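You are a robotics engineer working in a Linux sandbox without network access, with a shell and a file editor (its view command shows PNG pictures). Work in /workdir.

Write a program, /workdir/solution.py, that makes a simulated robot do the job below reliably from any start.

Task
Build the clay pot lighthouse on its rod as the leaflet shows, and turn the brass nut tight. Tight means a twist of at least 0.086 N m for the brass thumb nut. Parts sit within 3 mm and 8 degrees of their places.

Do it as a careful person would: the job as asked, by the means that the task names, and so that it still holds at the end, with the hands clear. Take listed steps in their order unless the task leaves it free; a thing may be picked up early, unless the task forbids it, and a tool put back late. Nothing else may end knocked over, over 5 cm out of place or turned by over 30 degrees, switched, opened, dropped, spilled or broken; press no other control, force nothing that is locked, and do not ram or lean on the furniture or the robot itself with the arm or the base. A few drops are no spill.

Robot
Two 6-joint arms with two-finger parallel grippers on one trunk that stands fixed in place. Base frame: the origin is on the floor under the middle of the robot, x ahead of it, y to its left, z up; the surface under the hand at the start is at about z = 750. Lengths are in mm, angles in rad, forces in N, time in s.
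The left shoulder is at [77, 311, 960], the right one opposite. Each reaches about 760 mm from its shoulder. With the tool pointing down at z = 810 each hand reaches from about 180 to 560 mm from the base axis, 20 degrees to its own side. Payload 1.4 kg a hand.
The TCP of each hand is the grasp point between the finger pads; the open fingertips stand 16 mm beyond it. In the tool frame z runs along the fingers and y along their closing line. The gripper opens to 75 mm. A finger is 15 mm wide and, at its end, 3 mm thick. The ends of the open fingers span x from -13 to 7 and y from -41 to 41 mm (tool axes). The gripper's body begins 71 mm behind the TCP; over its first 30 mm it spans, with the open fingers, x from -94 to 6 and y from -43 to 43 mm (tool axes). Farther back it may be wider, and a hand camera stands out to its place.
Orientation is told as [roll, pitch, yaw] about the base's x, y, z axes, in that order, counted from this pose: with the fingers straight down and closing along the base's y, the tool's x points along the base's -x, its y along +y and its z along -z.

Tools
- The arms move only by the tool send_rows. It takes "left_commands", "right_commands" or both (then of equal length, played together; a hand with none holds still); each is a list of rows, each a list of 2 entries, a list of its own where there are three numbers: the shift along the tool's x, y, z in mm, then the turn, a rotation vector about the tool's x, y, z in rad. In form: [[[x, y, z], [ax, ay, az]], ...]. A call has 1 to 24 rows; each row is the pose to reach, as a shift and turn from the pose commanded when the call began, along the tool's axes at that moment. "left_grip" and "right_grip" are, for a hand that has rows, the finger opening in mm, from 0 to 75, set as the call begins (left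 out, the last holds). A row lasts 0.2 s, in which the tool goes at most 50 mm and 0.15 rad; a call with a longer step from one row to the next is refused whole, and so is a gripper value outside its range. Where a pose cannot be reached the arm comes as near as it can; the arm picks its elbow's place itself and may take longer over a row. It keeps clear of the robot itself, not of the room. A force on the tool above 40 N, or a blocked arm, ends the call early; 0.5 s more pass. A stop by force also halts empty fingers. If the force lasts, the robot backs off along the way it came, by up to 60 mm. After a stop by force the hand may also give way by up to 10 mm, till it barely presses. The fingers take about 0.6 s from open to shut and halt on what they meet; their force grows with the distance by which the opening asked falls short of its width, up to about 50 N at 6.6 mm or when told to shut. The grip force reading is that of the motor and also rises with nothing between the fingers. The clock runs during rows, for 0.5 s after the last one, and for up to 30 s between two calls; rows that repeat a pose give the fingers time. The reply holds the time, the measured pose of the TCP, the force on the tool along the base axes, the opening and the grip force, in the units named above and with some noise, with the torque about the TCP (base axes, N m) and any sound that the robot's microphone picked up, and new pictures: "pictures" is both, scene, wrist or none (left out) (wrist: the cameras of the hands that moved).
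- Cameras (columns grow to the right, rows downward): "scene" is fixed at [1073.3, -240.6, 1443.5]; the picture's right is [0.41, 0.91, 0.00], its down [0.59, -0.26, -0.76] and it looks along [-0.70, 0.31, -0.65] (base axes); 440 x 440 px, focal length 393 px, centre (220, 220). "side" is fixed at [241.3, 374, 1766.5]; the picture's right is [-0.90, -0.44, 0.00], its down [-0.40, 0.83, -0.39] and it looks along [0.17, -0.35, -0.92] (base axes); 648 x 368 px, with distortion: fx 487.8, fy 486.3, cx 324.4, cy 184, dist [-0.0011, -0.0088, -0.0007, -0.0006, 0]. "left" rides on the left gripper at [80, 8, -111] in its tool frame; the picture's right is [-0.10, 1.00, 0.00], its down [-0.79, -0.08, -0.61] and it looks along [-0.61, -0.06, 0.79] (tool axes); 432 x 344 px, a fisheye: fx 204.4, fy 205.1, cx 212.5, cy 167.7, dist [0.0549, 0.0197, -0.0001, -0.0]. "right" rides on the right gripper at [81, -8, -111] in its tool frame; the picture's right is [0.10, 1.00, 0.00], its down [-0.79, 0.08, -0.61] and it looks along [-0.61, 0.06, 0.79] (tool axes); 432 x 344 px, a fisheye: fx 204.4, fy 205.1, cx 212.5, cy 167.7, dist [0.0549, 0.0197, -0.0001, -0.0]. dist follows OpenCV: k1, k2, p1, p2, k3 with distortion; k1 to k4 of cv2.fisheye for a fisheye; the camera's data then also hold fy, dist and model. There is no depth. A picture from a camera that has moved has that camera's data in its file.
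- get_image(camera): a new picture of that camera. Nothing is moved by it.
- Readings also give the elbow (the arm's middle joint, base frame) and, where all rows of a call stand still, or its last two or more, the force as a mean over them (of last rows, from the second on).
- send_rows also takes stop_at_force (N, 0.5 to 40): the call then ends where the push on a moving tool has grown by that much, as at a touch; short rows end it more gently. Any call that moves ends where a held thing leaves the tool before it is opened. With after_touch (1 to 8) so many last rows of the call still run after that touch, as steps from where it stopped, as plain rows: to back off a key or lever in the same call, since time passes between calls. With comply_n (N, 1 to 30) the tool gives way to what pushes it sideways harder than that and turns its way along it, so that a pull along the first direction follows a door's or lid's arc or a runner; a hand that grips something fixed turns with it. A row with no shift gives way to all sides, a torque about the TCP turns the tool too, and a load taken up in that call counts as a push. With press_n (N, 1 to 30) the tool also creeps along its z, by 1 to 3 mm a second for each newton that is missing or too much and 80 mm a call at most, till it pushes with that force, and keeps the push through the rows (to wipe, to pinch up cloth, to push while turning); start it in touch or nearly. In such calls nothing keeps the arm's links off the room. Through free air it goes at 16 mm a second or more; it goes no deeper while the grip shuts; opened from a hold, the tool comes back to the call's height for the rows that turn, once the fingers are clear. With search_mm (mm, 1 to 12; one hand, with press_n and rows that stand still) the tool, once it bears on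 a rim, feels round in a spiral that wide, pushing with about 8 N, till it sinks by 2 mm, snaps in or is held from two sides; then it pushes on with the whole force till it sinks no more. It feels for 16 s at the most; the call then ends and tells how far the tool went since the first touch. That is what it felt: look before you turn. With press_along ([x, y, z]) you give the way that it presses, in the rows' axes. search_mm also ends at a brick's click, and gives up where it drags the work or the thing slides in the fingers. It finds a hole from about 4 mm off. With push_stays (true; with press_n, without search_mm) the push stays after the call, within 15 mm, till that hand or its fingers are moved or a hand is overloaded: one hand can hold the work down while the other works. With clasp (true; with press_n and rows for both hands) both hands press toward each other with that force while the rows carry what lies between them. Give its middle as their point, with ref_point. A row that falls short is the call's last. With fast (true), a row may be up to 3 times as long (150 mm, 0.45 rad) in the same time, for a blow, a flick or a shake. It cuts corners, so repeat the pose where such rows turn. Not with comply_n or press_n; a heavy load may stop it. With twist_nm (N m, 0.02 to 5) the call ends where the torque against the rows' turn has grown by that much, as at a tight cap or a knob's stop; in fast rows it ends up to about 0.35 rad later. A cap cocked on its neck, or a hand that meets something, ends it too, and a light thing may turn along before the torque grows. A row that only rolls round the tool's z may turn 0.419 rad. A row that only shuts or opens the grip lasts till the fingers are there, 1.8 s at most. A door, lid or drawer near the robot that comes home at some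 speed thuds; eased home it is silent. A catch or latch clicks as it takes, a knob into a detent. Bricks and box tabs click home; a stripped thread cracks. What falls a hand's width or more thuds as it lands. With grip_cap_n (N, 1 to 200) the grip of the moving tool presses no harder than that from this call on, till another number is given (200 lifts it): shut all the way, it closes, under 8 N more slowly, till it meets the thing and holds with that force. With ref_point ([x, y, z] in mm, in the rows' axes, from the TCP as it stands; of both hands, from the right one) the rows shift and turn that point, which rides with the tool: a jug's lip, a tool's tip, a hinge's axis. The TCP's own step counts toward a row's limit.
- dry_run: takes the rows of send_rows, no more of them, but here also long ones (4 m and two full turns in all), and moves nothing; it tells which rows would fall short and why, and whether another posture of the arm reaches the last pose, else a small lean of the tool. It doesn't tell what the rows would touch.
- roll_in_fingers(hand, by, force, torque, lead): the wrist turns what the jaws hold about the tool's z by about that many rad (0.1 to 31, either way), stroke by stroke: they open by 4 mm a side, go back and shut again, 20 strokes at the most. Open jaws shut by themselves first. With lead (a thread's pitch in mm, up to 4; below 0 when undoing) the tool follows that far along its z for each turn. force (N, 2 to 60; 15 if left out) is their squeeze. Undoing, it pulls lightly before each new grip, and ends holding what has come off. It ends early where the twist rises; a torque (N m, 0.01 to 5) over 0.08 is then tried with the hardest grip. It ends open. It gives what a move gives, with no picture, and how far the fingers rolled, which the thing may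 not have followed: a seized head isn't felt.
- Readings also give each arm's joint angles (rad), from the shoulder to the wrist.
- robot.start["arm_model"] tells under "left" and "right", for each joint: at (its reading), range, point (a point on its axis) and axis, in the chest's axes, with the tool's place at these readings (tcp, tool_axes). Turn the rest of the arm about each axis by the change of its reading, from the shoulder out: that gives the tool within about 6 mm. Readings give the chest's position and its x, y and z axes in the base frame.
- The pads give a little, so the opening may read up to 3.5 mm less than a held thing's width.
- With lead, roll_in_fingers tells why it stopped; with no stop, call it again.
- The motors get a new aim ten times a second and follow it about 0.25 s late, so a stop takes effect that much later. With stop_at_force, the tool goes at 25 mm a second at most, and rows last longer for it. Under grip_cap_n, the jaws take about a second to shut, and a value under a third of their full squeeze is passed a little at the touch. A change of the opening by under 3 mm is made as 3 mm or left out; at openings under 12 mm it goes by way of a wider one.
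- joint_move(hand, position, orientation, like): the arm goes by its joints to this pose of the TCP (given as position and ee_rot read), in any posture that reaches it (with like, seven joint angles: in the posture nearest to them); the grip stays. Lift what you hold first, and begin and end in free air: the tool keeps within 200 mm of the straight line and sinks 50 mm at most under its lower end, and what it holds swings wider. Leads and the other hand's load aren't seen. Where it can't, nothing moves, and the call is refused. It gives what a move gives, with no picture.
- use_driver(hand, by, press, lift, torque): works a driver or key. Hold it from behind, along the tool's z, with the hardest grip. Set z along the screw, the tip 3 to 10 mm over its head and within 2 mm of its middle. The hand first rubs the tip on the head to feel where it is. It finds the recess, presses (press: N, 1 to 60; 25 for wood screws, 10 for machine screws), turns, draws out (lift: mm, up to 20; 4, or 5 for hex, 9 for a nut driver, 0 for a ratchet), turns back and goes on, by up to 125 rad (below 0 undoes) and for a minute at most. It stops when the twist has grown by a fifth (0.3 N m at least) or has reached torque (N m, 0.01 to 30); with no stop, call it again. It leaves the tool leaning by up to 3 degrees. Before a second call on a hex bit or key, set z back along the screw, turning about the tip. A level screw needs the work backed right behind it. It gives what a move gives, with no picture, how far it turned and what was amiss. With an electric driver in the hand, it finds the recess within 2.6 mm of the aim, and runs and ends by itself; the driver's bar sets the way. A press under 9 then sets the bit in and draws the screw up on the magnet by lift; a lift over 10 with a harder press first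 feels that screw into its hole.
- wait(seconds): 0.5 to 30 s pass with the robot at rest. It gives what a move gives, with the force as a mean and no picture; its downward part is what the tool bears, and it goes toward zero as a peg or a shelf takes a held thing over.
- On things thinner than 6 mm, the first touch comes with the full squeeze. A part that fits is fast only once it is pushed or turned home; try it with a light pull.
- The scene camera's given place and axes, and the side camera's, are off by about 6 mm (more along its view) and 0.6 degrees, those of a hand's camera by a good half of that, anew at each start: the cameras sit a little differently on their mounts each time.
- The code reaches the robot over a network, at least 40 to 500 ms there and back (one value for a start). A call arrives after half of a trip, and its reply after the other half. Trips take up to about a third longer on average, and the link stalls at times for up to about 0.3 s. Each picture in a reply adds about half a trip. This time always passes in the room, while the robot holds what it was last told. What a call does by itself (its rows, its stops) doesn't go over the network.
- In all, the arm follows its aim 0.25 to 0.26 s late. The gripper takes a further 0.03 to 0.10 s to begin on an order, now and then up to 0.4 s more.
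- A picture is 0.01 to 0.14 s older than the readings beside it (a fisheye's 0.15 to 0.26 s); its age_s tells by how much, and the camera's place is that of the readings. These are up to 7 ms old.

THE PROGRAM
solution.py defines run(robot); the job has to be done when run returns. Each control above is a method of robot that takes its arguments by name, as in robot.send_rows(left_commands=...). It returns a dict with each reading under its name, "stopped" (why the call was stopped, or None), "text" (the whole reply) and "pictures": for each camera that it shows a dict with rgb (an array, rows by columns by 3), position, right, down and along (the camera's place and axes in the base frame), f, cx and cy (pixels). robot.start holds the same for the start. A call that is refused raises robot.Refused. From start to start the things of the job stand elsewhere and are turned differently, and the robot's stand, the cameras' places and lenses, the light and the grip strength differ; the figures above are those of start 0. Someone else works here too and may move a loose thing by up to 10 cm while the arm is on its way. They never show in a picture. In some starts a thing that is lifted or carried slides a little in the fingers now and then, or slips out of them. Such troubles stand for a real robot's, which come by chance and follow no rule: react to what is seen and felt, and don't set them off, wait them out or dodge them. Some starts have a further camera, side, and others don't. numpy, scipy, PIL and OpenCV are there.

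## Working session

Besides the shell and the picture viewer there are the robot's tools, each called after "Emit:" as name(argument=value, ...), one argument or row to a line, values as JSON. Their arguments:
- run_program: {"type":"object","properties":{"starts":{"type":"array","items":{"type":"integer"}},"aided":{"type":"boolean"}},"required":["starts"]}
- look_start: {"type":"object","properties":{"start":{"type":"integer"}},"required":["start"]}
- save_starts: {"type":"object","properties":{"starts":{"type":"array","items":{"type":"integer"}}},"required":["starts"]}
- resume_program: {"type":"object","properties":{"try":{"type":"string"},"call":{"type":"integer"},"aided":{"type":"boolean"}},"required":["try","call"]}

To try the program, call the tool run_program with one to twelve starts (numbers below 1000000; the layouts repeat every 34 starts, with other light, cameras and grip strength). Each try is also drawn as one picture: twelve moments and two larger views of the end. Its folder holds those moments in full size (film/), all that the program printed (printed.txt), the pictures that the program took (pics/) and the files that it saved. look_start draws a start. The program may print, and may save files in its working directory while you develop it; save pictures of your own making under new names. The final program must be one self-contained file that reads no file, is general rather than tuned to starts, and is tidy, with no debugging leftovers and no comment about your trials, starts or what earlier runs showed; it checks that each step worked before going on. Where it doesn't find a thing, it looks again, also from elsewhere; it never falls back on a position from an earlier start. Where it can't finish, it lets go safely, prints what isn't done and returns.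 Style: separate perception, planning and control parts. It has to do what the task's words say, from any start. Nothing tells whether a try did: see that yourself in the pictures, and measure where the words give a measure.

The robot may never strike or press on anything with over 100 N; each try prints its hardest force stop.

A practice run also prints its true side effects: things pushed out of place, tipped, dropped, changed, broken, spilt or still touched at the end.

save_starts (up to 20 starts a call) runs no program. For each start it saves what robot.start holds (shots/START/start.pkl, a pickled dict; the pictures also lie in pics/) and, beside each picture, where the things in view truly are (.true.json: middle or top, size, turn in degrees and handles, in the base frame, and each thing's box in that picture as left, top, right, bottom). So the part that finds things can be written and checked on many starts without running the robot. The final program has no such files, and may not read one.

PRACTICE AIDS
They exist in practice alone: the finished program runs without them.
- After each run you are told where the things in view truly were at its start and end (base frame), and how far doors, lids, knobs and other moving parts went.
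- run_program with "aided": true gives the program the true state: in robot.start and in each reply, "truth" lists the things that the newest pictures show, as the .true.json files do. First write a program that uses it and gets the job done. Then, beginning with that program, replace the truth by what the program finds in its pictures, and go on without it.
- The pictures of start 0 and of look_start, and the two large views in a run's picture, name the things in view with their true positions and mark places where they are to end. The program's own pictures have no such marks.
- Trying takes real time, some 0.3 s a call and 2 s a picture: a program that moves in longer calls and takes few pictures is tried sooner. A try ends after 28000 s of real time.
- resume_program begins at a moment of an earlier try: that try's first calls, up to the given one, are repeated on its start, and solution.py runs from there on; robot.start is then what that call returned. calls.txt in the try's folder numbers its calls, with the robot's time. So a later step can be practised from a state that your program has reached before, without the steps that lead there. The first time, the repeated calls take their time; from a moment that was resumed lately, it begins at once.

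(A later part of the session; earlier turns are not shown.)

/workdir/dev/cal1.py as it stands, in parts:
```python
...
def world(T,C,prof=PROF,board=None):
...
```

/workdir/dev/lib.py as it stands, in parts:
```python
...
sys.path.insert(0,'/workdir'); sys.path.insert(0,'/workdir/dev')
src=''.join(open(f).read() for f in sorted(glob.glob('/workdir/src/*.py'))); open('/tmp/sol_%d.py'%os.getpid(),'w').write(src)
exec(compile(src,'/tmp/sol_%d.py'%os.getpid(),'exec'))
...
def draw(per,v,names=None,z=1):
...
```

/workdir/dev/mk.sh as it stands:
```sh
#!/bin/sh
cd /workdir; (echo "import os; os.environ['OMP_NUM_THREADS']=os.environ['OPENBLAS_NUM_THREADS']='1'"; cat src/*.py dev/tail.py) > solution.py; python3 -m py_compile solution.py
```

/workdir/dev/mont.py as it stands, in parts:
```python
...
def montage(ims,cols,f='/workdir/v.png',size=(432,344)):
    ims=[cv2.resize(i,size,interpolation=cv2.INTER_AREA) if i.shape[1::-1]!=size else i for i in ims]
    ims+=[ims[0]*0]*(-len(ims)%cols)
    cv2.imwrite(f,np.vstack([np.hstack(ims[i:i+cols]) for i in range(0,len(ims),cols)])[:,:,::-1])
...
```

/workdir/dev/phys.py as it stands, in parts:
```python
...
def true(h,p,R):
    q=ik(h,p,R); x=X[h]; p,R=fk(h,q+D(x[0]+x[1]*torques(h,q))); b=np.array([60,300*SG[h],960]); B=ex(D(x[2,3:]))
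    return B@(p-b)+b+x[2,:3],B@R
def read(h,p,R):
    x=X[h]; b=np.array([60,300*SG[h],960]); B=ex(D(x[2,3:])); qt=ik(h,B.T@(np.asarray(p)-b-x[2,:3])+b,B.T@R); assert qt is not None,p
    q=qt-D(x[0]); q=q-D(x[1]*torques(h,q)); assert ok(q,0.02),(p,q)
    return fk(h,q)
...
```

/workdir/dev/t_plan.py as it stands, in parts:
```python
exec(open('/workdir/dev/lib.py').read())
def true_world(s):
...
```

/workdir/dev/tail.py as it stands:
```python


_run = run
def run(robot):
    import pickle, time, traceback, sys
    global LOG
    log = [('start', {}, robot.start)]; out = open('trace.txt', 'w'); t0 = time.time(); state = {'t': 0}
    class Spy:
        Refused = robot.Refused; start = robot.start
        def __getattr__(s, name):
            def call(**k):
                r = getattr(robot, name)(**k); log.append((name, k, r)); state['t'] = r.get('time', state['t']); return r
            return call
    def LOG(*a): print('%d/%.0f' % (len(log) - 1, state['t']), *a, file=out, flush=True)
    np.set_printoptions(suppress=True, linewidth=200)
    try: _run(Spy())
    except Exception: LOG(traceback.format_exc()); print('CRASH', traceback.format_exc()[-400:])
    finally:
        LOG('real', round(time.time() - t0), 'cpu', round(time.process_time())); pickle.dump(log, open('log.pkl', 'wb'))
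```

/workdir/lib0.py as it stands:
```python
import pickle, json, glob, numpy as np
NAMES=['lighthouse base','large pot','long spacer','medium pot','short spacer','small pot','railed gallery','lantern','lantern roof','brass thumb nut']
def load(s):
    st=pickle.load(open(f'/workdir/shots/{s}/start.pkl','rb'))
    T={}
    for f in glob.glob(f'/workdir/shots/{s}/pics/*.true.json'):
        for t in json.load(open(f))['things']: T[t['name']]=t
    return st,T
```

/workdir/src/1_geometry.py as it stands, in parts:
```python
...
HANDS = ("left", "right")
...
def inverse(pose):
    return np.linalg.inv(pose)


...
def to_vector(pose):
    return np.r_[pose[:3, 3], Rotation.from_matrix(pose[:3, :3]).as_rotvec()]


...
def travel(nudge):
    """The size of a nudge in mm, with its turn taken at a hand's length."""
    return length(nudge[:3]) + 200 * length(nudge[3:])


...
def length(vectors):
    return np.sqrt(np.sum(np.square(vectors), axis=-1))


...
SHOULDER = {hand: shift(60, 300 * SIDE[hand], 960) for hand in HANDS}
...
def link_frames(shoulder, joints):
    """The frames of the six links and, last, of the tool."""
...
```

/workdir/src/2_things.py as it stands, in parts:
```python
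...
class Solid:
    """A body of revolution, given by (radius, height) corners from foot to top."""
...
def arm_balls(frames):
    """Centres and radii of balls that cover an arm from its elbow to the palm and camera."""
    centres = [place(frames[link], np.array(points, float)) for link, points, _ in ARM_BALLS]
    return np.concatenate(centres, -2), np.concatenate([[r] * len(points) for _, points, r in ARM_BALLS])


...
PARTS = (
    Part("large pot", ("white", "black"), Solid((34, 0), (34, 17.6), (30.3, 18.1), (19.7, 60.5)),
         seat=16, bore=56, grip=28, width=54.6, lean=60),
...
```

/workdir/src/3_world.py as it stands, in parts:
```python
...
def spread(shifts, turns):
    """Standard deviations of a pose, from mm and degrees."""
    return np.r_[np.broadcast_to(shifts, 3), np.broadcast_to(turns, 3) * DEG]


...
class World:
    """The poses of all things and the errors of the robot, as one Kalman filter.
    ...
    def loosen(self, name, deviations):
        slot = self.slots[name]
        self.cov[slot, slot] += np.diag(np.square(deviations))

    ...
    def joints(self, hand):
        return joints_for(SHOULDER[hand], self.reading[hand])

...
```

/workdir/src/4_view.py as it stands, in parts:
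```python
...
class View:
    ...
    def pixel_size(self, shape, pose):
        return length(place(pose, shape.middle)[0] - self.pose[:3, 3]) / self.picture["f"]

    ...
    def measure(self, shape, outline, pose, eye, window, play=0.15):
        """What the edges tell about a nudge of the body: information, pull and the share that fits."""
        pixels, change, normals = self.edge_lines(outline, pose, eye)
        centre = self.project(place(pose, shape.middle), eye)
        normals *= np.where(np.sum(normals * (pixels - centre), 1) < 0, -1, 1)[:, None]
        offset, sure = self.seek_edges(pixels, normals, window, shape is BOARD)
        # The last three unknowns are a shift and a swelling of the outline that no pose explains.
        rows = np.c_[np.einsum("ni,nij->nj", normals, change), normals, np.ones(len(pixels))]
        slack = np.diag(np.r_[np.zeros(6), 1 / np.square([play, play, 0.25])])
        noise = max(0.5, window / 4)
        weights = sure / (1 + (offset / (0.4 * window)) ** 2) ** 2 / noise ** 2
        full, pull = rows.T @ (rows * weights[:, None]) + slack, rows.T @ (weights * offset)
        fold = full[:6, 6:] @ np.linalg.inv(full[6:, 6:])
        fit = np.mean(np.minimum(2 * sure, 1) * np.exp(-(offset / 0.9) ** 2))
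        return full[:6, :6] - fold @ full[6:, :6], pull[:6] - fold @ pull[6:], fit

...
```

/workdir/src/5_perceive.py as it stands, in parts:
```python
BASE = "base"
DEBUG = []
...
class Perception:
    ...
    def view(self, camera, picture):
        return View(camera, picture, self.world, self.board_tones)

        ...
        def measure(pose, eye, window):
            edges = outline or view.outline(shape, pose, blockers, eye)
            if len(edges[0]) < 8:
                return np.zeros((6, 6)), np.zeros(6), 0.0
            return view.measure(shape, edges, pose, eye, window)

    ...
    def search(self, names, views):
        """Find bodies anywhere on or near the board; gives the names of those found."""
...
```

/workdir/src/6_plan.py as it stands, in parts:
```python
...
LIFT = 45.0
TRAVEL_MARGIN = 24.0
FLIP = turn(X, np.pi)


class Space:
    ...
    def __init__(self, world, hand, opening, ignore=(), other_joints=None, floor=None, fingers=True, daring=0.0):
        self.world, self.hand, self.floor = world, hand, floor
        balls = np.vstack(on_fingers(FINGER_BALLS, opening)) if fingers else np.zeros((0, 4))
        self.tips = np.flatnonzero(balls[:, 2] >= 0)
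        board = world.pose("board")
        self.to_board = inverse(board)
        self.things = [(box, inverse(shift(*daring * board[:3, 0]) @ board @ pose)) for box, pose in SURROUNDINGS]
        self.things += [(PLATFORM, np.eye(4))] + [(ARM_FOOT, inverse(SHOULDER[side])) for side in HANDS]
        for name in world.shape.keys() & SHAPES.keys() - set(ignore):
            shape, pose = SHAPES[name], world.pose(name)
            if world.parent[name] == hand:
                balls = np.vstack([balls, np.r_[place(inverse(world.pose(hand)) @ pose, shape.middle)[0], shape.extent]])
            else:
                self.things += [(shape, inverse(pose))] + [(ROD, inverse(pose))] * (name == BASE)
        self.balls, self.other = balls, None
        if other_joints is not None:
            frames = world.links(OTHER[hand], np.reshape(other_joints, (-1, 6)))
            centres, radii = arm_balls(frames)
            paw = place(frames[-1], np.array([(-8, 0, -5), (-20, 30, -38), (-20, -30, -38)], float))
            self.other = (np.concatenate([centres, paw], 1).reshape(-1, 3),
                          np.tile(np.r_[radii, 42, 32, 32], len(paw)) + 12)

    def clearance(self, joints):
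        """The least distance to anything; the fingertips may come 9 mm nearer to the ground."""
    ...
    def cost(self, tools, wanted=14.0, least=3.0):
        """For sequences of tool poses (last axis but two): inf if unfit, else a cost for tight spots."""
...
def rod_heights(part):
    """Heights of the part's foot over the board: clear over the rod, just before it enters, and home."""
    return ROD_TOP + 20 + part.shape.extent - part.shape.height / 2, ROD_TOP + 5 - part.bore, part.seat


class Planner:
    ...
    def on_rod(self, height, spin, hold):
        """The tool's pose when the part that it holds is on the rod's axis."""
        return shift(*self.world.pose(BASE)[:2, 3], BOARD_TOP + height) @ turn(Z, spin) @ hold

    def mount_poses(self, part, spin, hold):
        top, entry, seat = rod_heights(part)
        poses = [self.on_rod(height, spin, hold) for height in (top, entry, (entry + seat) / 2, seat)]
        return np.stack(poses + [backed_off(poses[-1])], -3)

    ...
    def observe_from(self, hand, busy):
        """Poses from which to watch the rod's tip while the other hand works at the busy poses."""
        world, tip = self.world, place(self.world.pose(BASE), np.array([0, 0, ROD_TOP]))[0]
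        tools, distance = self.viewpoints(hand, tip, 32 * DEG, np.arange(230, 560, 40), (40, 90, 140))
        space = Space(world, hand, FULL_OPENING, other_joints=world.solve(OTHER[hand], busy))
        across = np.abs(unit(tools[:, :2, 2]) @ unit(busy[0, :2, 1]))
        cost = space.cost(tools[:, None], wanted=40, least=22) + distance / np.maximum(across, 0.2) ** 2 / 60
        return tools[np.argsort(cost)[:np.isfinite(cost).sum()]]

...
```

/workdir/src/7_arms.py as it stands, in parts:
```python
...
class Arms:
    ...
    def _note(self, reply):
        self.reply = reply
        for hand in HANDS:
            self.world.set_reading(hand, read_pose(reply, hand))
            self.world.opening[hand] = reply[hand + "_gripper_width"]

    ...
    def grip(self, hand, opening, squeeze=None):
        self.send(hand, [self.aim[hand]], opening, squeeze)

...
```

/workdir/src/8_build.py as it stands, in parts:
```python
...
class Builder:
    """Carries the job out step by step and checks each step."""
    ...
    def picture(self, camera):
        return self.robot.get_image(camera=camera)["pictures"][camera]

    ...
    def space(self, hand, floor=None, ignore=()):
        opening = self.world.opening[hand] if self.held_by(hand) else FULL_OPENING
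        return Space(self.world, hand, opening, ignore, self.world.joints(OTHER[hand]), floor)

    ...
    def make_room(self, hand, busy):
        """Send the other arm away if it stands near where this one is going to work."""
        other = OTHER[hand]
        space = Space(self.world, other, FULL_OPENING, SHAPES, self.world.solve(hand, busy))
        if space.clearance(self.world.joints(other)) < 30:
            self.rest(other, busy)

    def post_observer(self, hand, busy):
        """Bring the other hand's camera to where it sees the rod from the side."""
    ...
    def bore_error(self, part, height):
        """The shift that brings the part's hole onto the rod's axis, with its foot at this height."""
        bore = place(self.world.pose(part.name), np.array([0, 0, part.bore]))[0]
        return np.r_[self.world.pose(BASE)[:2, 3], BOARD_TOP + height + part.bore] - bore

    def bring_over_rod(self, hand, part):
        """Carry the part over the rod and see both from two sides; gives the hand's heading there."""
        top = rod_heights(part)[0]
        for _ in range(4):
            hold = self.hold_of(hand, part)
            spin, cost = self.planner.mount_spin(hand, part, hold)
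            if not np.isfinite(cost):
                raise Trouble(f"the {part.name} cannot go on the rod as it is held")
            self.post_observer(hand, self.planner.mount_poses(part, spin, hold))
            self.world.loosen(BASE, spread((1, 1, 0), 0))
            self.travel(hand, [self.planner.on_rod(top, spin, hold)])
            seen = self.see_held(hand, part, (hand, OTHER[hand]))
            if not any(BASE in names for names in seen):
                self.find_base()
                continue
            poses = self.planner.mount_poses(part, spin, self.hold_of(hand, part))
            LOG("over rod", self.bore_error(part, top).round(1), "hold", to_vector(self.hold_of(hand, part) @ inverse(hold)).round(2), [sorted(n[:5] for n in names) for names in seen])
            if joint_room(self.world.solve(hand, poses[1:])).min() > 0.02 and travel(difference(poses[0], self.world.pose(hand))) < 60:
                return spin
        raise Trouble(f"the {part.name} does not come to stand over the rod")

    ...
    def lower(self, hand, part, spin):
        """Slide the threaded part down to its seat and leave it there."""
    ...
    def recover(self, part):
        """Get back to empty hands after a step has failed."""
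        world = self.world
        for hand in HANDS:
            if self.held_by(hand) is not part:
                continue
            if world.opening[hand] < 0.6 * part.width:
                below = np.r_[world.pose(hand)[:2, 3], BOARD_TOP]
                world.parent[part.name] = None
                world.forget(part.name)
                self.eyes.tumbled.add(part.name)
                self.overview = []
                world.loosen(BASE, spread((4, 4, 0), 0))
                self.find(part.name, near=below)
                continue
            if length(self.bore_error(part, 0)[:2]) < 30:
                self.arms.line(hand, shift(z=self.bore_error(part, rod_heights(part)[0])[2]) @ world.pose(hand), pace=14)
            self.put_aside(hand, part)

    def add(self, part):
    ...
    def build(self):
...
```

View /workdir/runs/022_start0/film.png

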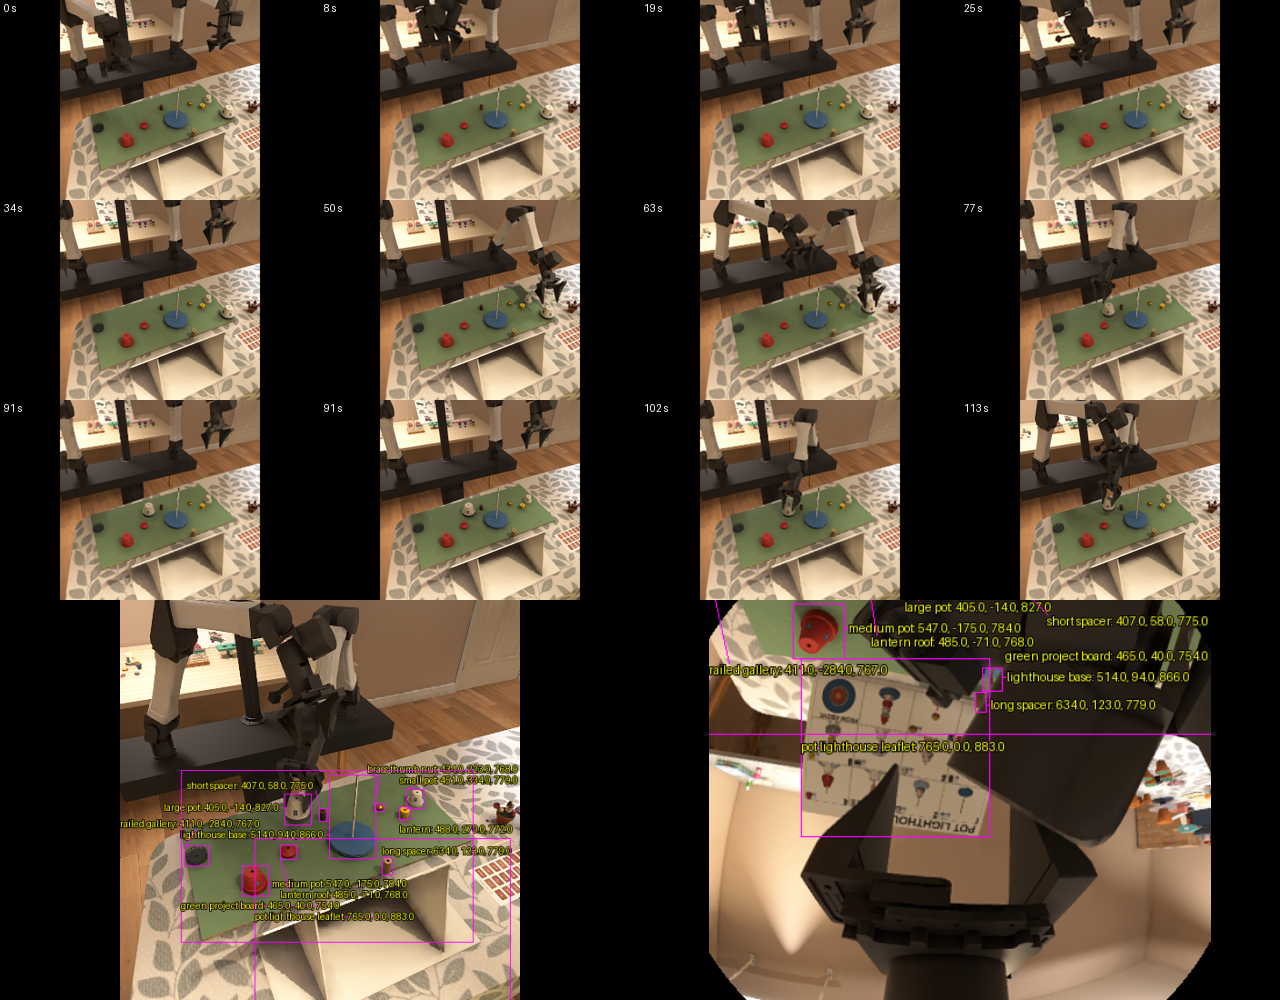

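```bash
cd /workdir && cat dev/mont.py && cat > dev/replay.py <<'E'
# usage: exec after lib; replay(dir, upto) -> builder ; overlays in OV[call] 
class End(BaseException): pass
class Fake:
    class Refused(Exception): pass
    def __init__(s,L,upto): s.L=L; s.k=0; s.start=L[0][2]; s.upto=upto
    def __getattr__(s,name):
        def call(**k):
            if s.k+1>=len(s.L) or s.k+1>s.upto: raise End('end')
            n,kw,r=s.L[s.k+1]
            if n!=name or kw.get('camera')!=k.get('camera'): raise End(f'diverged at {s.k+1}: {name} {k.get("camera")} vs {n} {kw.get("camera")}')
            s.k+=1
            if 'pictures' in r:
                for p in r['pictures'].values(): p['call']=s.k
            return r
        return call
OV={}; VW={}
def replay(d,upto=10**9,quiet=False,z=2,frm=0):
    global LOG
    L=pickle.load(open(d+'/log.pkl','rb')); f=Fake(L,upto); b=Builder(f)
    LOG=(lambda *a:None) if quiet else (lambda *a: print(f.k,*a) if f.k>=frm else None)
    tr=b.eyes.track
    def track(view,first=()):
        r=tr(view,first); c=view.picture.get('call',0)
        if c>=frm: OV[c]=draw(b.eyes,view,z=z); VW[c]=view
        return r
    b.eyes.track=track
    try: b.build()
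    except End as e: print('END',e)
    return b,L
E
cat > dev/calls.py <<'E'
import sys,pickle,numpy as np
L=pickle.load(open(sys.argv[1]+'/log.pkl','rb')); a=int(sys.argv[2]); b=int(sys.argv[3])
for k,(n,kw,r) in list(enumerate(L))[a:b+1]:
    if n=='get_image': print(k,'img',kw['camera']); continue
    h='left' if 'left_commands' in kw else 'right'
    print(k,n[:4],h[0],len(kw.get(h+'_commands',[])),kw.get(h+'_grip',''),kw.get('grip_cap_n',''),'t%.1f'%r['time'],r[h+'_position'],np.round(r[h+'_ee_rot'],2),'F',r[h+'_force'],'M',r[h+'_moment'][2],'w',r[h+'_gripper_width'],r[h+'_finger_force'],r.get('stopped') or '', [l for l in r.get('text','').split('\n') if 'sound' in l.lower()] or '')
E
python3 dev/calls.py runs/022_start0 0 68 | cut -c1-220
cat > /tmp/a.py <<'E'
exec(open('/workdir/dev/lib.py').read()); exec(open('/workdir/dev/replay.py').read())
DEBUG.append(0)
b,L=replay('/workdir/runs/022_start0',41)
print(DEBUG[-14:])
montage([OV[k] for k in (31,33,40,41)],2)
E
python3 /tmp/a.py
```

```text
import sys,pickle,cv2,numpy as np
def montage(ims,cols,f='/workdir/v.png',size=(432,344)):
    ims=[cv2.resize(i,size,interpolation=cv2.INTER_AREA) if i.shape[1::-1]!=size else i for i in ims]
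    ims+=[ims[0]*0]*(-len(ims)%cols)
    cv2.imwrite(f,np.vstack([np.hstack(ims[i:i+cols]) for i in range(0,len(ims),cols)])[:,:,::-1])
if __name__=='__main__':
    L=pickle.load(open(sys.argv[1]+'/log.pkl','rb'))
    montage([l[2]['pictures'][h]['rgb'] for h in('left','right') for l in L[2:]],4)
0 star r 0   t0.0 [304.9, -136.2, 981.8] [ 0.01 -0.    0.  ] F [-0.3, 0.6, 0.2] M -0.02 w 75.0 0.1  
1 send l 4 75.0  t1.4 [261.1, 464.5, 1060.6] [ 0.01 -0.36  0.  ] F [0.2, 0.0, 0.0] M 0.01 w 75.0 0.1  
2 send r 4 75.0  t2.8 [307.6, -136.3, 1058.8] [ 0.01 -0.37 -0.01] F [-0.5, -1.0, -0.3] M 0.0 w 75.0 0.0  
3 img scene
4 img side
5 send l 19 75.0  t7.9 [261.9, -32.1, 1061.4] [ 0.   -0.55 -1.04] F [-0.4, 1.0, -1.6] M -0.03 w 75.0 0.0  
6 img left
7 send l 6 75.0  t10.0 [268.3, 133.6, 1042.9] [ 0.16 -0.38 -1.2 ] F [1.1, -1.6, 0.5] M 0.02 w 75.0 0.1  
8 img left
9 send l 10 75.0  t13.0 [445.7, 104.6, 1045.1] [-0.16 -0.37 -0.11] F [-2.1, 1.2, -1.2] M -0.02 w 75.0 0.1  
10 img left
11 send l 8 75.0  t15.5 [272.9, 280.6, 1033.2] [-0.   -0.36  0.  ] F [0.0, -1.3, 0.5] M -0.01 w 75.0 0.1  
12 img left
13 send l 6 75.0  t17.5 [436.7, 245.7, 1042.5] [ 0.16 -0.36 -0.15] F [-2.0, 0.9, -0.8] M 0.03 w 75.0 0.2  
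14 img left
15 send l 5   t19.3 [364.7, 379.9, 1066.5] [ 0.01 -0.55 -0.18] F [-0.4, -0.8, 0.0] M 0.03 w 75.0 0.0  
16 send r 12 75.0  t22.4 [313.6, 86.9, 1059.5] [-0.01 -0.55  1.31] F [0.5, 1.0, 0.9] M -0.03 w 75.0 0.0  
17 img right
18 send r 7 75.0  t24.6 [296.8, -78.4, 1044.2] [ 0.15 -0.39  0.64] F [0.6, 0.3, 0.5] M 0.02 w 75.0 0.0  
19 img right
20 send r 6 75.0  t26.7 [444.4, -81.7, 1051.8] [-0.2  -0.44  1.22] F [-0.9, -0.6, -0.8] M 0.01 w 75.0 0.1  
21 img right
22 send r 9 75.0  t29.3 [264.8, -231.8, 1031.1] [ 0.   -0.33  0.26] F [-0.6, 1.2, -0.6] M -0.05 w 75.0 0.0  
23 img right
24 send r 6 75.0  t31.4 [437.0, -237.1, 1042.5] [ 0.16 -0.39 -0.15] F [-2.3, 0.5, -1.0] M 0.04 w 75.0 0.0  
25 img right
26 send r 6   t33.4 [363.0, -380.6, 1064.8] [-0.01 -0.55  0.18] F [0.5, 0.1, 0.4] M -0.03 w 75.0 0.0  
27 img scene
28 img side
29 send l 10 75.0  t50.0 [580.5, 361.8, 828.0] [-0.04 -0.95 -0.2 ] F [-0.8, -0.8, 0.2] M 0.01 w 75.0 0.0  
30 img scene
31 img left
32 send l 5   t53.5 [602.5, 356.0, 780.8] [-0.04 -0.95 -0.21] F [-1.9, -1.5, 1.2] M 0.02 w 75.0 0.1  
33 img left
34 send l 1   t54.6 [602.8, 354.7, 779.6] [-0.04 -0.95 -0.21] F [0.4, 0.1, 0.8] M -0.02 w 75.0 0.0  
35 send l 1   t55.4 [603.0, 354.6, 778.1] [-0.04 -0.95 -0.21] F [-0.4, 0.5, 0.6] M 0.01 w 75.0 0.0  
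36 send l 1 0 15 t57.9 [602.7, 353.5, 777.3] [-0.04 -0.95 -0.21] F [-0.1, 0.4, 0.0] M -0.01 w 52.5 14.4  
37 send l 4   t59.3 [599.3, 353.9, 817.0] [-0.05 -0.93 -0.2 ] F [-0.6, -1.2, -1.4] M -0.01 w 52.5 14.5  
38 send r 15 75.0  t63.0 [378.6, 80.1, 1008.4] [-0.02 -0.92  0.3 ] F [0.4, 0.1, -0.2] M 0.0 w 75.0 0.0  
39 send l 16   t67.1 [518.8, 93.1, 1031.4] [-0.18 -0.96 -1.28] F [2.5, -0.5, 0.7] M 0.02 w 52.4 14.1  
40 img left
41 img right
42 send l 2   t69.0 [517.0, 93.4, 1028.7] [-0.21 -0.95 -1.26] F [-3.0, -0.7, -2.1] M 0.04 w 52.4 14.3  
43 send r 15   t72.7 [350.7, -384.7, 1066.4] [-0.08 -0.55  0.26] F [-0.4, -0.8, 0.7] M 0.0 w 75.0 0.0  
44 send l 16   t76.8 [398.3, -43.2, 831.0] [ 0.05 -0.93 -0.8 ] F [0.0, 0.7, 0.0] M 0.0 w 34.6 0.0 stopped in row 16 (left hand): the held thing left the tool; the commanded pose is now the measured one 
45 send l 2   t78.6 [389.1, -45.4, 823.8] [ 0.05 -0.96 -0.8 ] F [0.2, -0.3, -1.7] M 0.01 w 5.2 0.0  
46 send l 7 75.0  t80.7 [366.0, -23.6, 858.9] [ 0.   -0.33 -1.03] F [-0.9, 1.7, -0.4] M 0.0 w 75.0 0.0  
47 img left
48 send l 14   t84.4 [355.0, 372.3, 1045.9] [-0.02 -0.4  -0.15] F [1.8, -0.3, 1.8] M -0.04 w 75.0 0.0  
49 send r 13 75.0  t87.7 [363.0, -19.0, 867.3] [ 0.02 -0.44 -0.73] F [-2.3, -3.1, 0.0] M 0.02 w 75.0 0.1  
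50 img right
51 send r 13   t91.2 [352.7, -380.2, 1065.5] [-0.07 -0.55  0.26] F [-0.1, -0.1, 0.2] M -0.06 w 75.0 0.0  
52 img scene
53 img side
54 send l 14 75.0  t96.2 [405.0, 5.3, 829.4] [-0.02 -0.95 -0.74] F [0.5, -0.2, -0.3] M -0.04 w 75.0 0.0  
55 img scene
56 img left
57 send l 5   t98.6 [419.8, -10.7, 779.8] [-0.02 -0.94 -0.74] F [-1.6, -0.3, 1.7] M -0.01 w 75.0 0.1  
58 img left
59 send l 1   t99.8 [418.7, -12.5, 779.2] [-0.02 -0.94 -0.74] F [-0.8, 0.5, 0.6] M 0.0 w 75.0 0.0  
60 send l 1 0 15 t102.4 [421.8, -14.7, 781.3] [-0.02 -0.96 -0.74] F [-0.4, 0.1, 0.1] M 0.04 w 50.0 10.0  
61 send l 4   t103.8 [420.0, -12.8, 820.5] [-0.02 -0.94 -0.74] F [1.1, -0.2, -1.2] M 0.0 w 50.0 9.7  
62 send r 16 75.0  t107.5 [394.4, 53.2, 1039.0] [-0.03 -0.73  0.29] F [-0.8, -1.2, -0.5] M 0.0 w 75.0 0.1  
63 send r 14   t108.4 [404.1, 33.3, 1035.7] [-0.05 -0.7   0.29] F [-2.0, -2.7, -2.1] M -0.04 w 75.0 0.1  
64 send r 13   t109.3 [403.9, 33.6, 1036.0] [-0.05 -0.7   0.29] F [-0.8, 0.3, -0.7] M -0.01 w 75.0 0.0  
65 send r 13   t110.1 [403.9, 33.6, 1036.1] [-0.05 -0.7   0.29] F [-0.6, 0.3, -0.3] M -0.01 w 75.0 0.0  
66 send r 13   t111.0 [403.9, 33.6, 1036.1] [-0.05 -0.71  0.29] F [-0.5, 0.3, 0.2] M 0.0 w 75.0 0.1  
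67 send r 1 75.0  t111.8 [403.9, 33.6, 1036.1] [-0.05 -0.71  0.29] F [-0.3, 1.1, 0.1] M 0.0 w 75.0 0.1  
68 send r 13   t112.7 [403.9, 33.6, 1036.2] [-0.05 -0.71  0.29] F [0.5, 0.1, 0.2] M -0.01 w 75.0 0.0  
28 fingers left 0.98 [ 3.3 -1.5 -0.3]
28 fingers right 0.97 [ 2.8  0.2 -1.4]
28 grasp large pot left lean 60 cost 0.1 tight False relay False at [596. 360. 800.]
31 confirm large pot merit 0.93 near 0.80 axis [0. 0. 1.] was [0. 0. 1.] off [ 0.5 -0.4  0.2]
33 at grasp [ 0.1 -1.8 -3.4] True
36 width 52.5 error [-0.6  0.7  0.1]
41 TROUBLE the large pot is not to be seen in the fingers
END end
[('large pot', 'left camera', np.float64(1.0), np.float64(0.7771493668780457), np.float64(0.9351919293403625), np.float64(0.5376969575881958), np.True_), ('long spacer', 'left camera', np.float64(1.0), np.float64(0.6769937437320633), np.float64(0.9892476201057434), np.float64(0.28974223136901855), np.True_), ('large pot', 'left camera', np.float64(0.8666666666666667), np.float64(0.8127432986915356), np.float64(0.8592551946640015), np.float64(0.8310075402259827), np.False_), ('medium pot', 'left camera', np.float64(0.8235294117647058), np.float64(0.59238156404646), np.float64(0.8042029142379761), np.float64(0.05027768760919571), np.True_), ('railed gallery', 'left camera', np.float64(1.0), np.float64(0.48593319994976625), np.float64(0.6514849662780762), np.float64(0.18046064674854279), np.False_), ('large pot', 'right camera', np.float64(0.7333333333333333), np.float64(0.748503365809215), np.float64(0.8752420544624329), np.float64(0.693091869354248), np.True_), ('base', 'right camera', np.float64(1.0), np.float64(0.740036749607069), np.float64(0.995689868927002), np.float64(0.1646643728017807), np.True_), ('long spacer', 'right camera', np.float64(0.7647058823529411), np.float64(0.3080806181177237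), np.float64(0.6655566692352295), np.float64(0.2757669985294342), np.True_), ('medium pot', 'right camera', np.float64(0.7058823529411765), np.float64(0.7708336106754556), np.float64(0.9379646182060242), np.float64(0.08233565837144852), np.True_), ('small pot', 'right camera', np.float64(1.0), np.float64(0.5762336297074335), np.float64(0.8888571858406067), np.float64(0.30036258697509766), np.True_), ('lantern', 'right camera', np.float64(1.0), np.float64(0.7077626193628996), np.float64(0.7396978139877319), np.float64(0.05112694576382637), np.True_), ('brass thumb nut', 'right camera', np.float64(1.0), np.float64(0.5504634632049931), np.float64(0.762094259262085), np.float64(0.11211585998535156), np.True_), ('large pot', 'left camera', np.float64(0.8666666666666667), np.float64(0.7788062936899645), np.float64(0.822115957736969), np.float64(0.8086920976638794), np.False_), ('large pot', 'left camera', np.float64(0.8666666666666667), np.float64(0.7255128726914468), np.float64(0.8213185667991638), np.float64(0.8166807293891907), np.False_)]
```

```bash
cd /workdir && cat > /tmp/a.py <<'E'
exec(open('/workdir/dev/lib.py').read()); exec(open('/workdir/dev/replay.py').read())
b,L=replay('/workdir/runs/022_start0',41,quiet=True)
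montage([OV[k] for k in (31,33,40,41)],2,size=(864,688))
E
python3 /tmp/a.py
```

```text
END end
```

View /workdir/v.png

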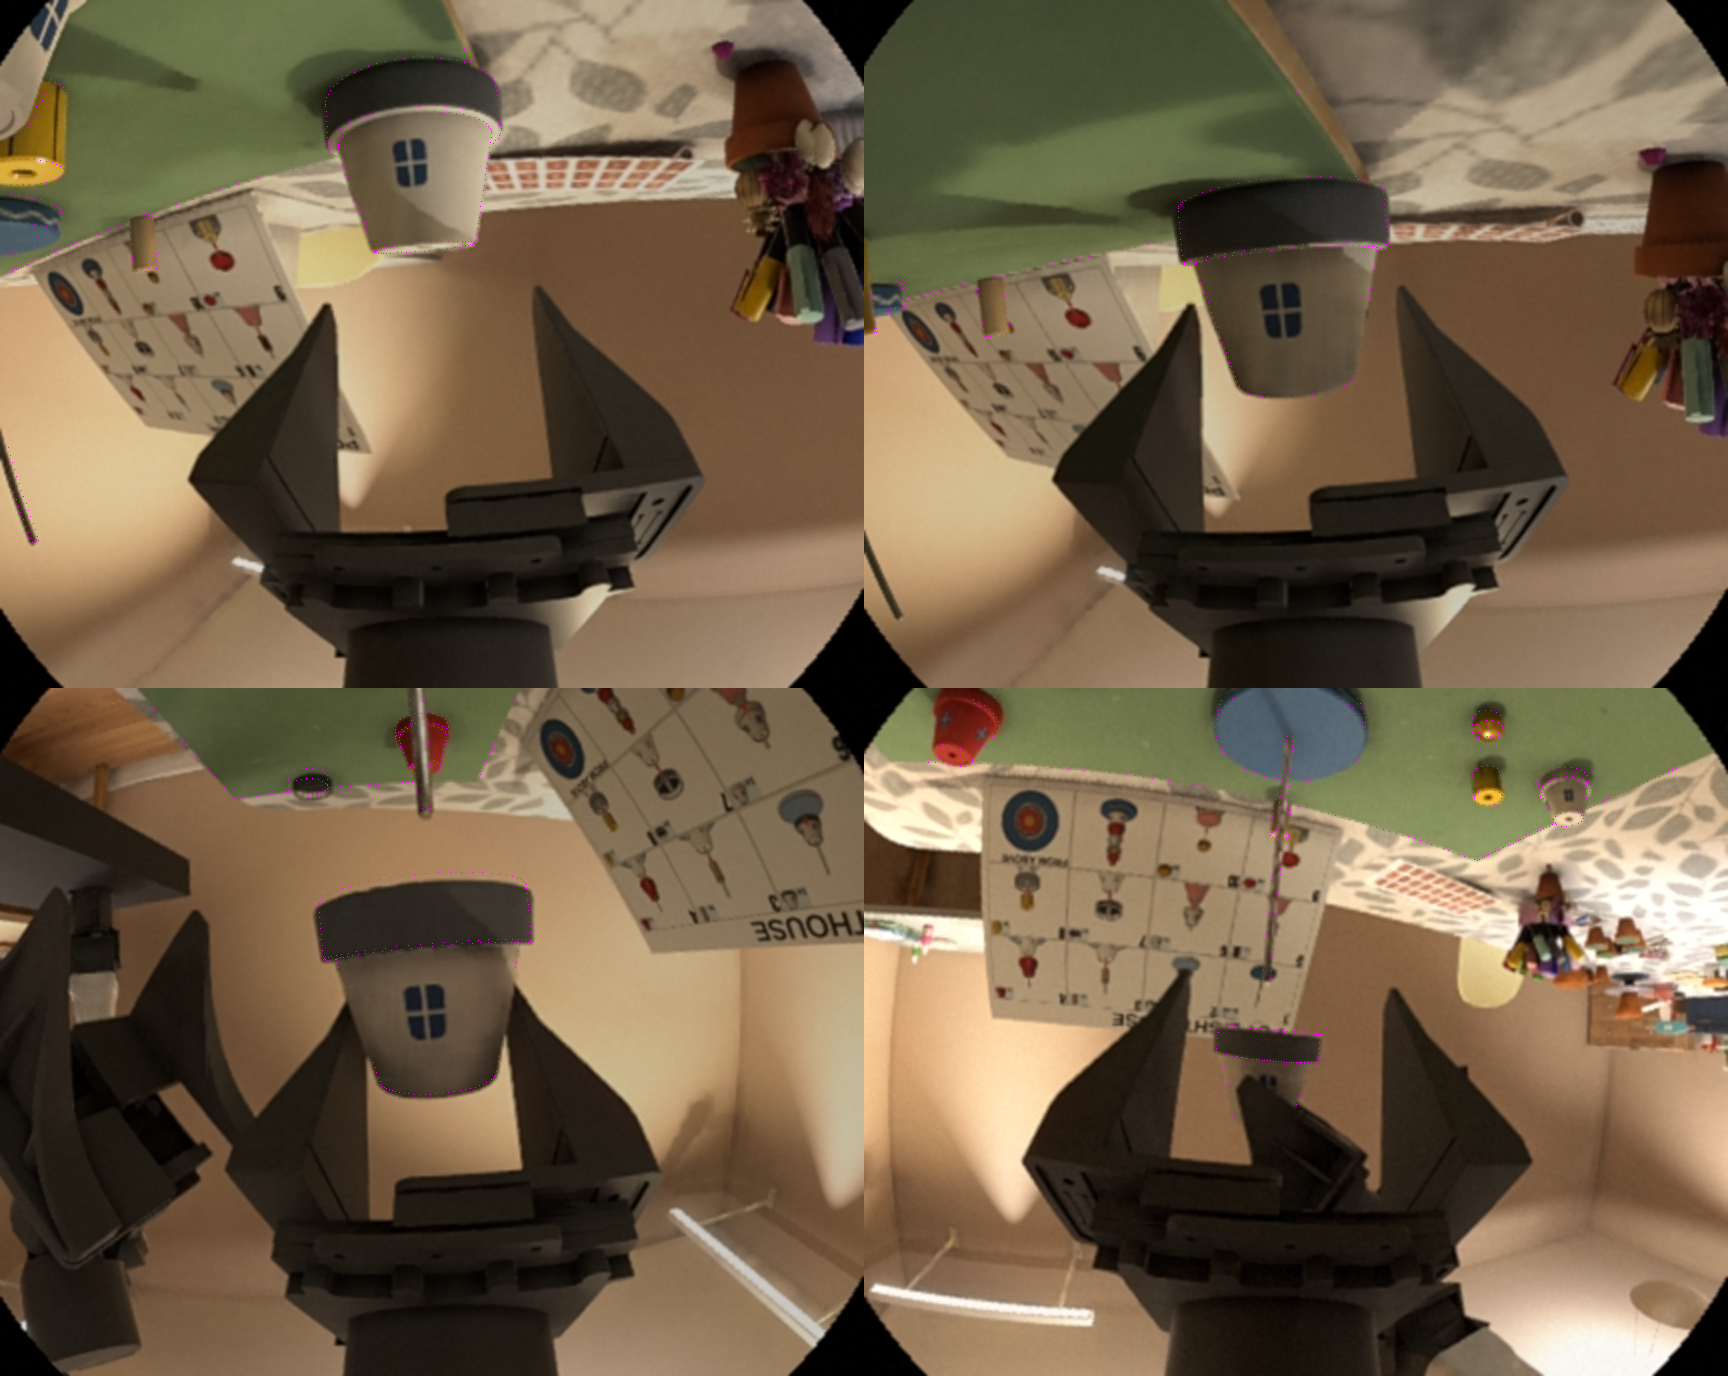

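```bash
cd /workdir && cat > /tmp/a.py <<'E'
exec(open('/workdir/dev/lib.py').read()); exec(open('/workdir/dev/replay.py').read())
up=World.update
def update(s,name,camera,fg,measure,windows):
    def m(p,e,w):
        r=measure(p,e,w)
        if name=='large pot': print('   ',w,round(r[2],2),to_vector(inverse(e)@p))
        return r
    r=up(s,name,camera,fg,m,windows)
    if name=='large pot': print(name,camera,round(r[0],2),fg.round(2))
    return r
World.update=update
b,L=replay('/workdir/runs/022_start0',41,quiet=True,z=4,frm=40)
montage([OV[40][300:900,500:1200]],1,size=(1400,1200))
E
python3 /tmp/a.py | tail -42
```

```text
    2 0.76 [-306.41  242.33  994.75    0.68   -2.91    0.59]
    2 0.76 [-306.38  242.35  994.88    0.68   -2.91    0.59]
large pot side camera 0.76 [0. 0. 0. 0. 0. 0.]
    3 0.81 [357.12  82.37 961.98   1.96   1.29  -0.58]
    2 0.83 [357.1   82.42 961.99   1.96   1.29  -0.58]
    2 0.83 [357.07  82.41 962.02   1.96   1.29  -0.58]
large pot scene camera 0.83 [0. 0. 0. 0. 0. 0.]
    3 0.65 [ -5.89 -93.42 147.21  -1.28  -0.84  -1.09]
    2 0.68 [ -5.77 -93.87 148.26  -1.28  -0.84  -1.09]
    2 0.61 [ -5.74 -94.36 149.31  -1.28  -0.84  -1.09]
large pot left camera 0.61 [0. 0. 0. 0. 0. 0.]
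    3 0.43 [ -2.97 -44.7  132.11  -1.28  -0.84  -1.09]
    2 0.49 [ -3.02 -44.58 132.1   -1.28  -0.84  -1.09]
    2 0.51 [ -2.98 -44.5  132.27  -1.28  -0.84  -1.09]
large pot left camera 0.51 [0. 0. 0. 0. 0. 0.]
    8 0.39 [ -1.05 -41.3  131.55  -1.19  -1.02  -1.29]
    6 0.47 [ -1.16 -40.94 131.43  -1.19  -1.02  -1.29]
    4 0.44 [ -1.2  -40.9  131.93  -1.19  -1.02  -1.29]
    3 0.43 [ -1.23 -40.81 132.86  -1.19  -1.02  -1.29]
    2 0.4 [ -1.22 -40.74 133.69  -1.19  -1.02  -1.29]
    2 0.36 [ -1.16 -40.62 134.07  -1.19  -1.02  -1.29]
large pot left camera 0.36 [ 0.02  0.06  0.65 -0.   -0.    0.  ]
    4 0.53 [-13.42   4.22 269.79  -0.3    2.18   2.17]
    3 0.64 [-13.72   4.46 272.97  -0.31   2.2    2.15]
    2 0.6 [-13.71   3.96 273.43  -0.3    2.17   2.17]
    2 0.7 [-13.61   4.22 274.86  -0.31   2.19   2.16]
large pot right camera 0.7 [-0.23 -0.07  1.12  0.   -0.    0.  ]
    8 0.43 [ -0.4  -40.49 130.85  -1.19  -1.04  -1.27]
    6 0.47 [ -0.79 -40.88 131.58  -1.18  -1.02  -1.29]
    4 0.43 [ -0.92 -40.88 132.15  -1.19  -1.02  -1.29]
    3 0.42 [ -0.94 -40.79 133.14  -1.19  -1.02  -1.29]
    2 0.38 [ -0.94 -40.7  134.02  -1.19  -1.02  -1.29]
    2 0.39 [ -0.89 -40.56 134.05  -1.19  -1.03  -1.29]
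large pot left camera 0.39 [-1.1   0.05  0.63 -0.01 -0.02  0.  ]
    8 0.37 [  0.14 -41.19 130.73  -1.19  -1.05  -1.28]
    6 0.48 [ -0.7  -40.95 131.29  -1.19  -1.03  -1.29]
    4 0.45 [ -0.94 -40.91 131.81  -1.19  -1.02  -1.29]
    3 0.43 [ -0.99 -40.83 132.8   -1.19  -1.02  -1.29]
    2 0.39 [ -1.03 -40.72 133.96  -1.19  -1.03  -1.29]
    2 0.35 [ -1.01 -40.58 134.33  -1.19  -1.03  -1.29]
large pot left camera 0.35 [-0.53  0.14 -0.03 -0.   -0.03  0.  ]
END end
```

View /workdir/v.png

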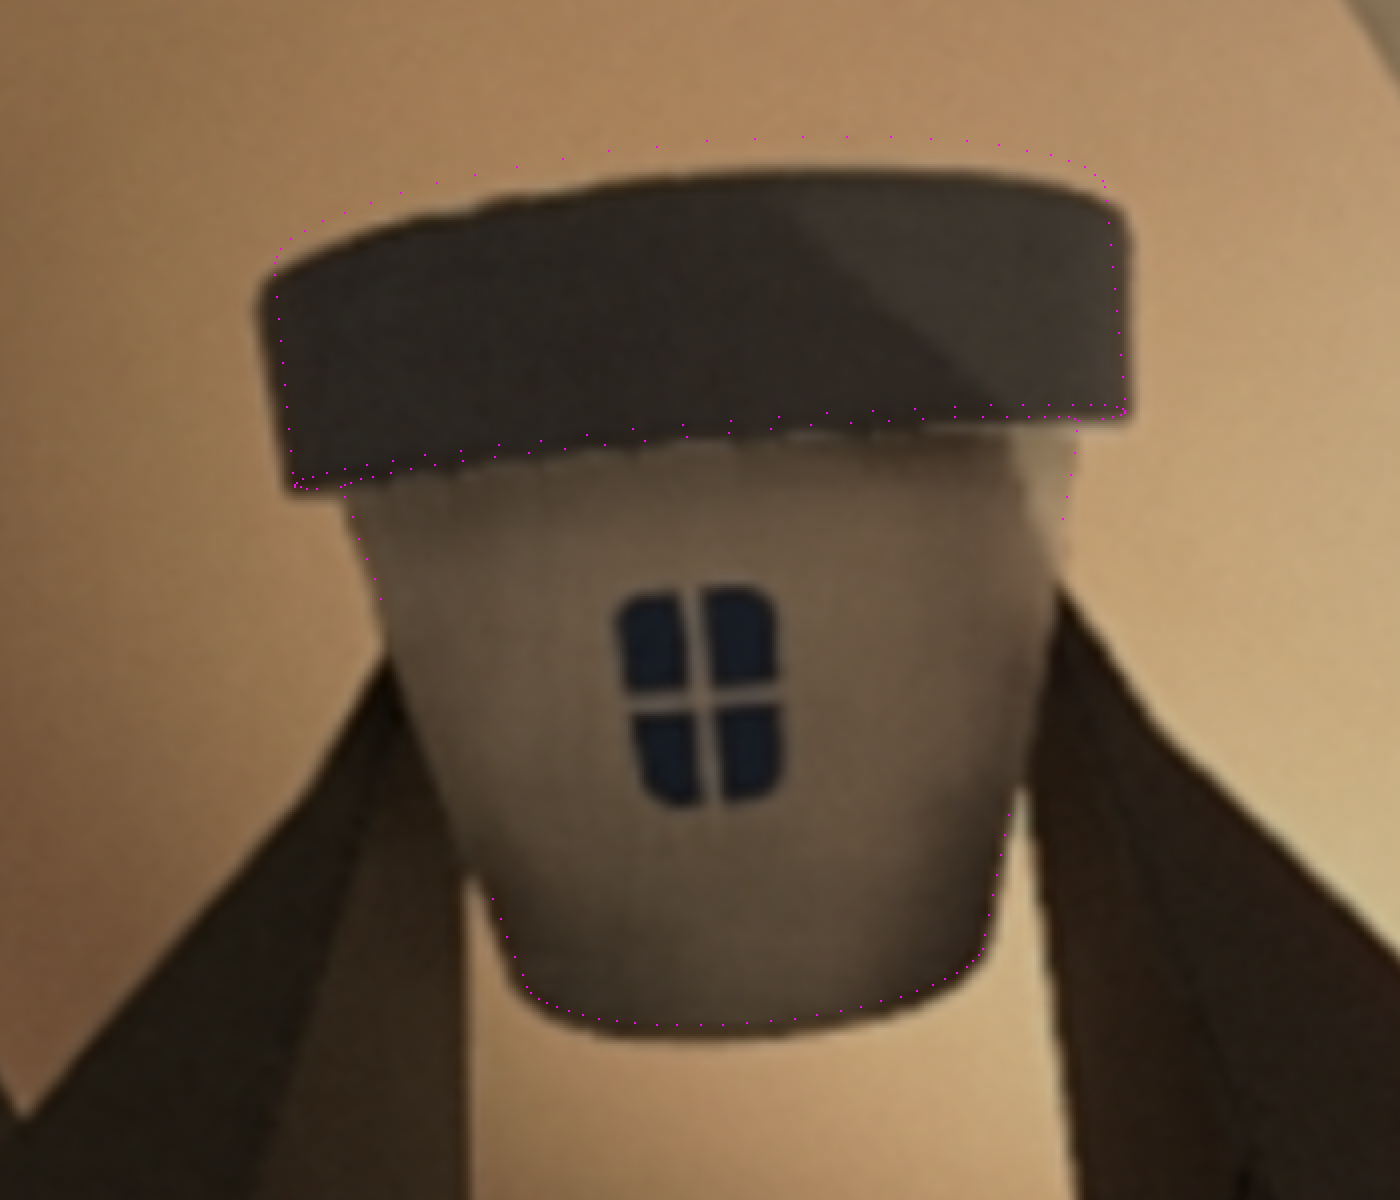

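```bash
cd /workdir && cat dev/lib0.py; python3 - <<'E'
import json,glob,collections
S=collections.defaultdict(set)
for f in glob.glob('shots/*/pics/*.true.json')+glob.glob('shots/*/*.true.json'):
    d=json.load(open(f))
    for t in (d if isinstance(d,list) else d['things']):
        if not t.get('tilt'): S[t['name']].add((tuple(t['size']),tuple(t.get('foot_top_z',()))))
for n,v in S.items():
    if any(k in n for k in('pot','spacer','lantern','nut','gallery','base')) and 'leaflet' not in n: print(n,sorted(v)[:8])
E
cat > /tmp/a.py <<'E'
exec(open('/workdir/dev/lib.py').read()); exec(open('/workdir/dev/replay.py').read())
b,L=replay('/workdir/runs/022_start0',61,quiet=True,frm=100); w=b.world
for k in (62,63,64,68):
    b.arms._note(L[k][2])
    J={h:w.joints(h) for h in HANDS}
    # nominal
    F={h:link_frames(SHOULDER[h],J[h]) for h in HANDS}
    (c1,r1),(c2,r2)=[arm_balls(F[h]) for h in HANDS]
    d=length(c1[:,None]-c2)-r1[:,None]-r2; i=np.unravel_index(d.argmin(),d.shape); print(k,d.min(),i,c1[i[0]],c2[i[1]],b.space('right').clearance(J['right']))
E
python3 /tmp/a.py
```

```text
lighthouse base [((120.0, 120.0, 213.0), (759.0, 972.0))]
large pot [((71.0, 71.0, 60.0), (759.0, 819.0))]
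long spacer [((19.0, 19.0, 41.0), (750.0, 790.0)), ((19.0, 19.0, 41.0), (750.0, 791.0)), ((19.0, 19.0, 41.0), (759.0, 800.0))]
medium pot [((59.0, 59.0, 50.0), (759.0, 809.0))]
short spacer [((19.0, 19.0, 32.0), (750.0, 781.0)), ((19.0, 19.0, 32.0), (759.0, 790.0))]
small pot [((47.0, 47.0, 40.0), (759.0, 799.0))]
railed gallery [((52.0, 52.0, 16.0), (759.0, 775.0))]
lantern [((26.0, 26.0, 26.0), (750.0, 776.0)), ((26.0, 26.0, 26.0), (759.0, 785.0))]
lantern roof [((42.0, 42.0, 18.0), (759.0, 777.0))]
brass thumb nut [((23.0, 23.0, 18.0), (750.0, 768.0)), ((23.0, 23.0, 18.0), (759.0, 777.0))]
dried flower pot [((46.0, 46.0, 40.0), (750.0, 790.0))]
END end
62 34.36838969469407 (np.int64(7), np.int64(22)) [ 274.55  118.73 1056.52] [ 344.2    70.99 1110.76] 16.765575928856308
63 50.24236893783221 (np.int64(7), np.int64(22)) [ 274.46  118.74 1056.52] [ 355.67   53.44 1108.05] 18.835305878585913
64 50.048507590267235 (np.int64(7), np.int64(22)) [ 274.53  118.75 1056.61] [ 355.47   53.66 1108.37] 18.77943954051986
68 50.00795917055245 (np.int64(7), np.int64(22)) [ 274.51  118.76 1056.7 ] [ 355.33   53.62 1108.49] 18.80923001462942cat: dev/lib0.py: No such file or directory
```

```bash
cd /workdir && cat > dev/ed.py <<'E'
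import glob
def sub(old,new,cnt=1):
    hits=[f for f in sorted(glob.glob('/workdir/src/*.py')) if old in open(f).read()]
    n=sum(open(f).read().count(old) for f in hits)
    assert n==cnt or (cnt==0 and n>0),(n,old)
    for f in hits:
        s=open(f).read().replace(old,new); open(f,'w').write(s)
def setfn(name,new,cls=None):
    """replace a whole def (method or function) by name"""
    import re
    for f in sorted(glob.glob('/workdir/src/*.py')):
        s=open(f).read(); ind=len(new)-len(new.lstrip(' '))
        ms=[m for m in re.finditer(r'^ {%d}def %s\('%(ind,name),s,re.M)]
        if cls: ms=[m for m in ms if re.findall(r'^class (\w+)',s[:m.start()],re.M)[-1:]==[cls]]
        if not ms: continue
        assert len(ms)==1,name
        a=ms[0].start(); e=re.search(r'\n+(?= {0,%d}[^ \n)])'%ind,s[a+1:])
        b=a+1+e.start() if e else len(s.rstrip('\n'))
        open(f,'w').write(s[:a]+new.rstrip('\n')+s[b:]); return
    raise KeyError(name)
E
cat > /tmp/e.py <<'E'
import sys; sys.path.insert(0,'/workdir/dev')
from ed import *
sub("fit = np.mean(np.minimum(2 * sure, 1) * np.exp(-(offset / 0.9) ** 2))",
    "tolerance = np.clip(0.9 / self.pixel_size(shape, pose), 0.9, 1.8)\n        fit = np.mean(np.minimum(2 * sure, 1) * np.exp(-(offset / tolerance) ** 2))")
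sub("np.tile(np.r_[radii, 42, 32, 32], len(paw)) + 12)","np.tile(np.r_[radii, 42, 32, 32], len(paw)) + ARMS_APART)")
sub("TRAVEL_MARGIN = 24.0\n","TRAVEL_MARGIN = 24.0\nARMS_APART = 45.0      # the robot stops an arm that comes nearer to the other\n")
sub("Solid((34, 0), (34, 17.6), (30.3, 18.1), (19.7, 60.5))","Solid((34.6, 0), (34.6, 16.8), (30.6, 17.2), (19.7, 60.2))")
sub("""            self.post_observer(hand, self.planner.mount_poses(part, spin, hold))
            self.world.loosen(BASE, spread((1, 1, 0), 0))
            self.travel(hand, [self.planner.on_rod(top, spin, hold)])
""","""            busy = self.planner.mount_poses(part, spin, hold)
            self.make_room(hand, busy)
            self.travel(hand, busy[:1])
            self.post_observer(hand, busy)
            self.world.loosen(BASE, spread((1, 1, 0), 0))
""")
sub("""        top = rod_heights(part)[0]
        for _ in range(4):
            hold =""","""        for _ in range(4):
            hold =""")
sub("self.bore_error(part, top).round(1)","self.bore_error(part, rod_heights(part)[0]).round(1)")
sub("if space.clearance(self.world.joints(other)) < 30:","if space.clearance(self.world.joints(other)) < 12:")
sub("""            if world.opening[hand] < 0.6 * part.width:
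                below""","""            self.arms.grip(hand, 0)
            if world.opening[hand] < 0.6 * part.width:
                below""")
sub("cost = space.cost(tools[:, None], wanted=40, least=22) + distance / np.maximum","cost = space.cost(tools[:, None], wanted=32, least=16) + distance / np.maximum")
E
python3 /tmp/e.py && sh dev/mk.sh
```

```text
(no output)
```

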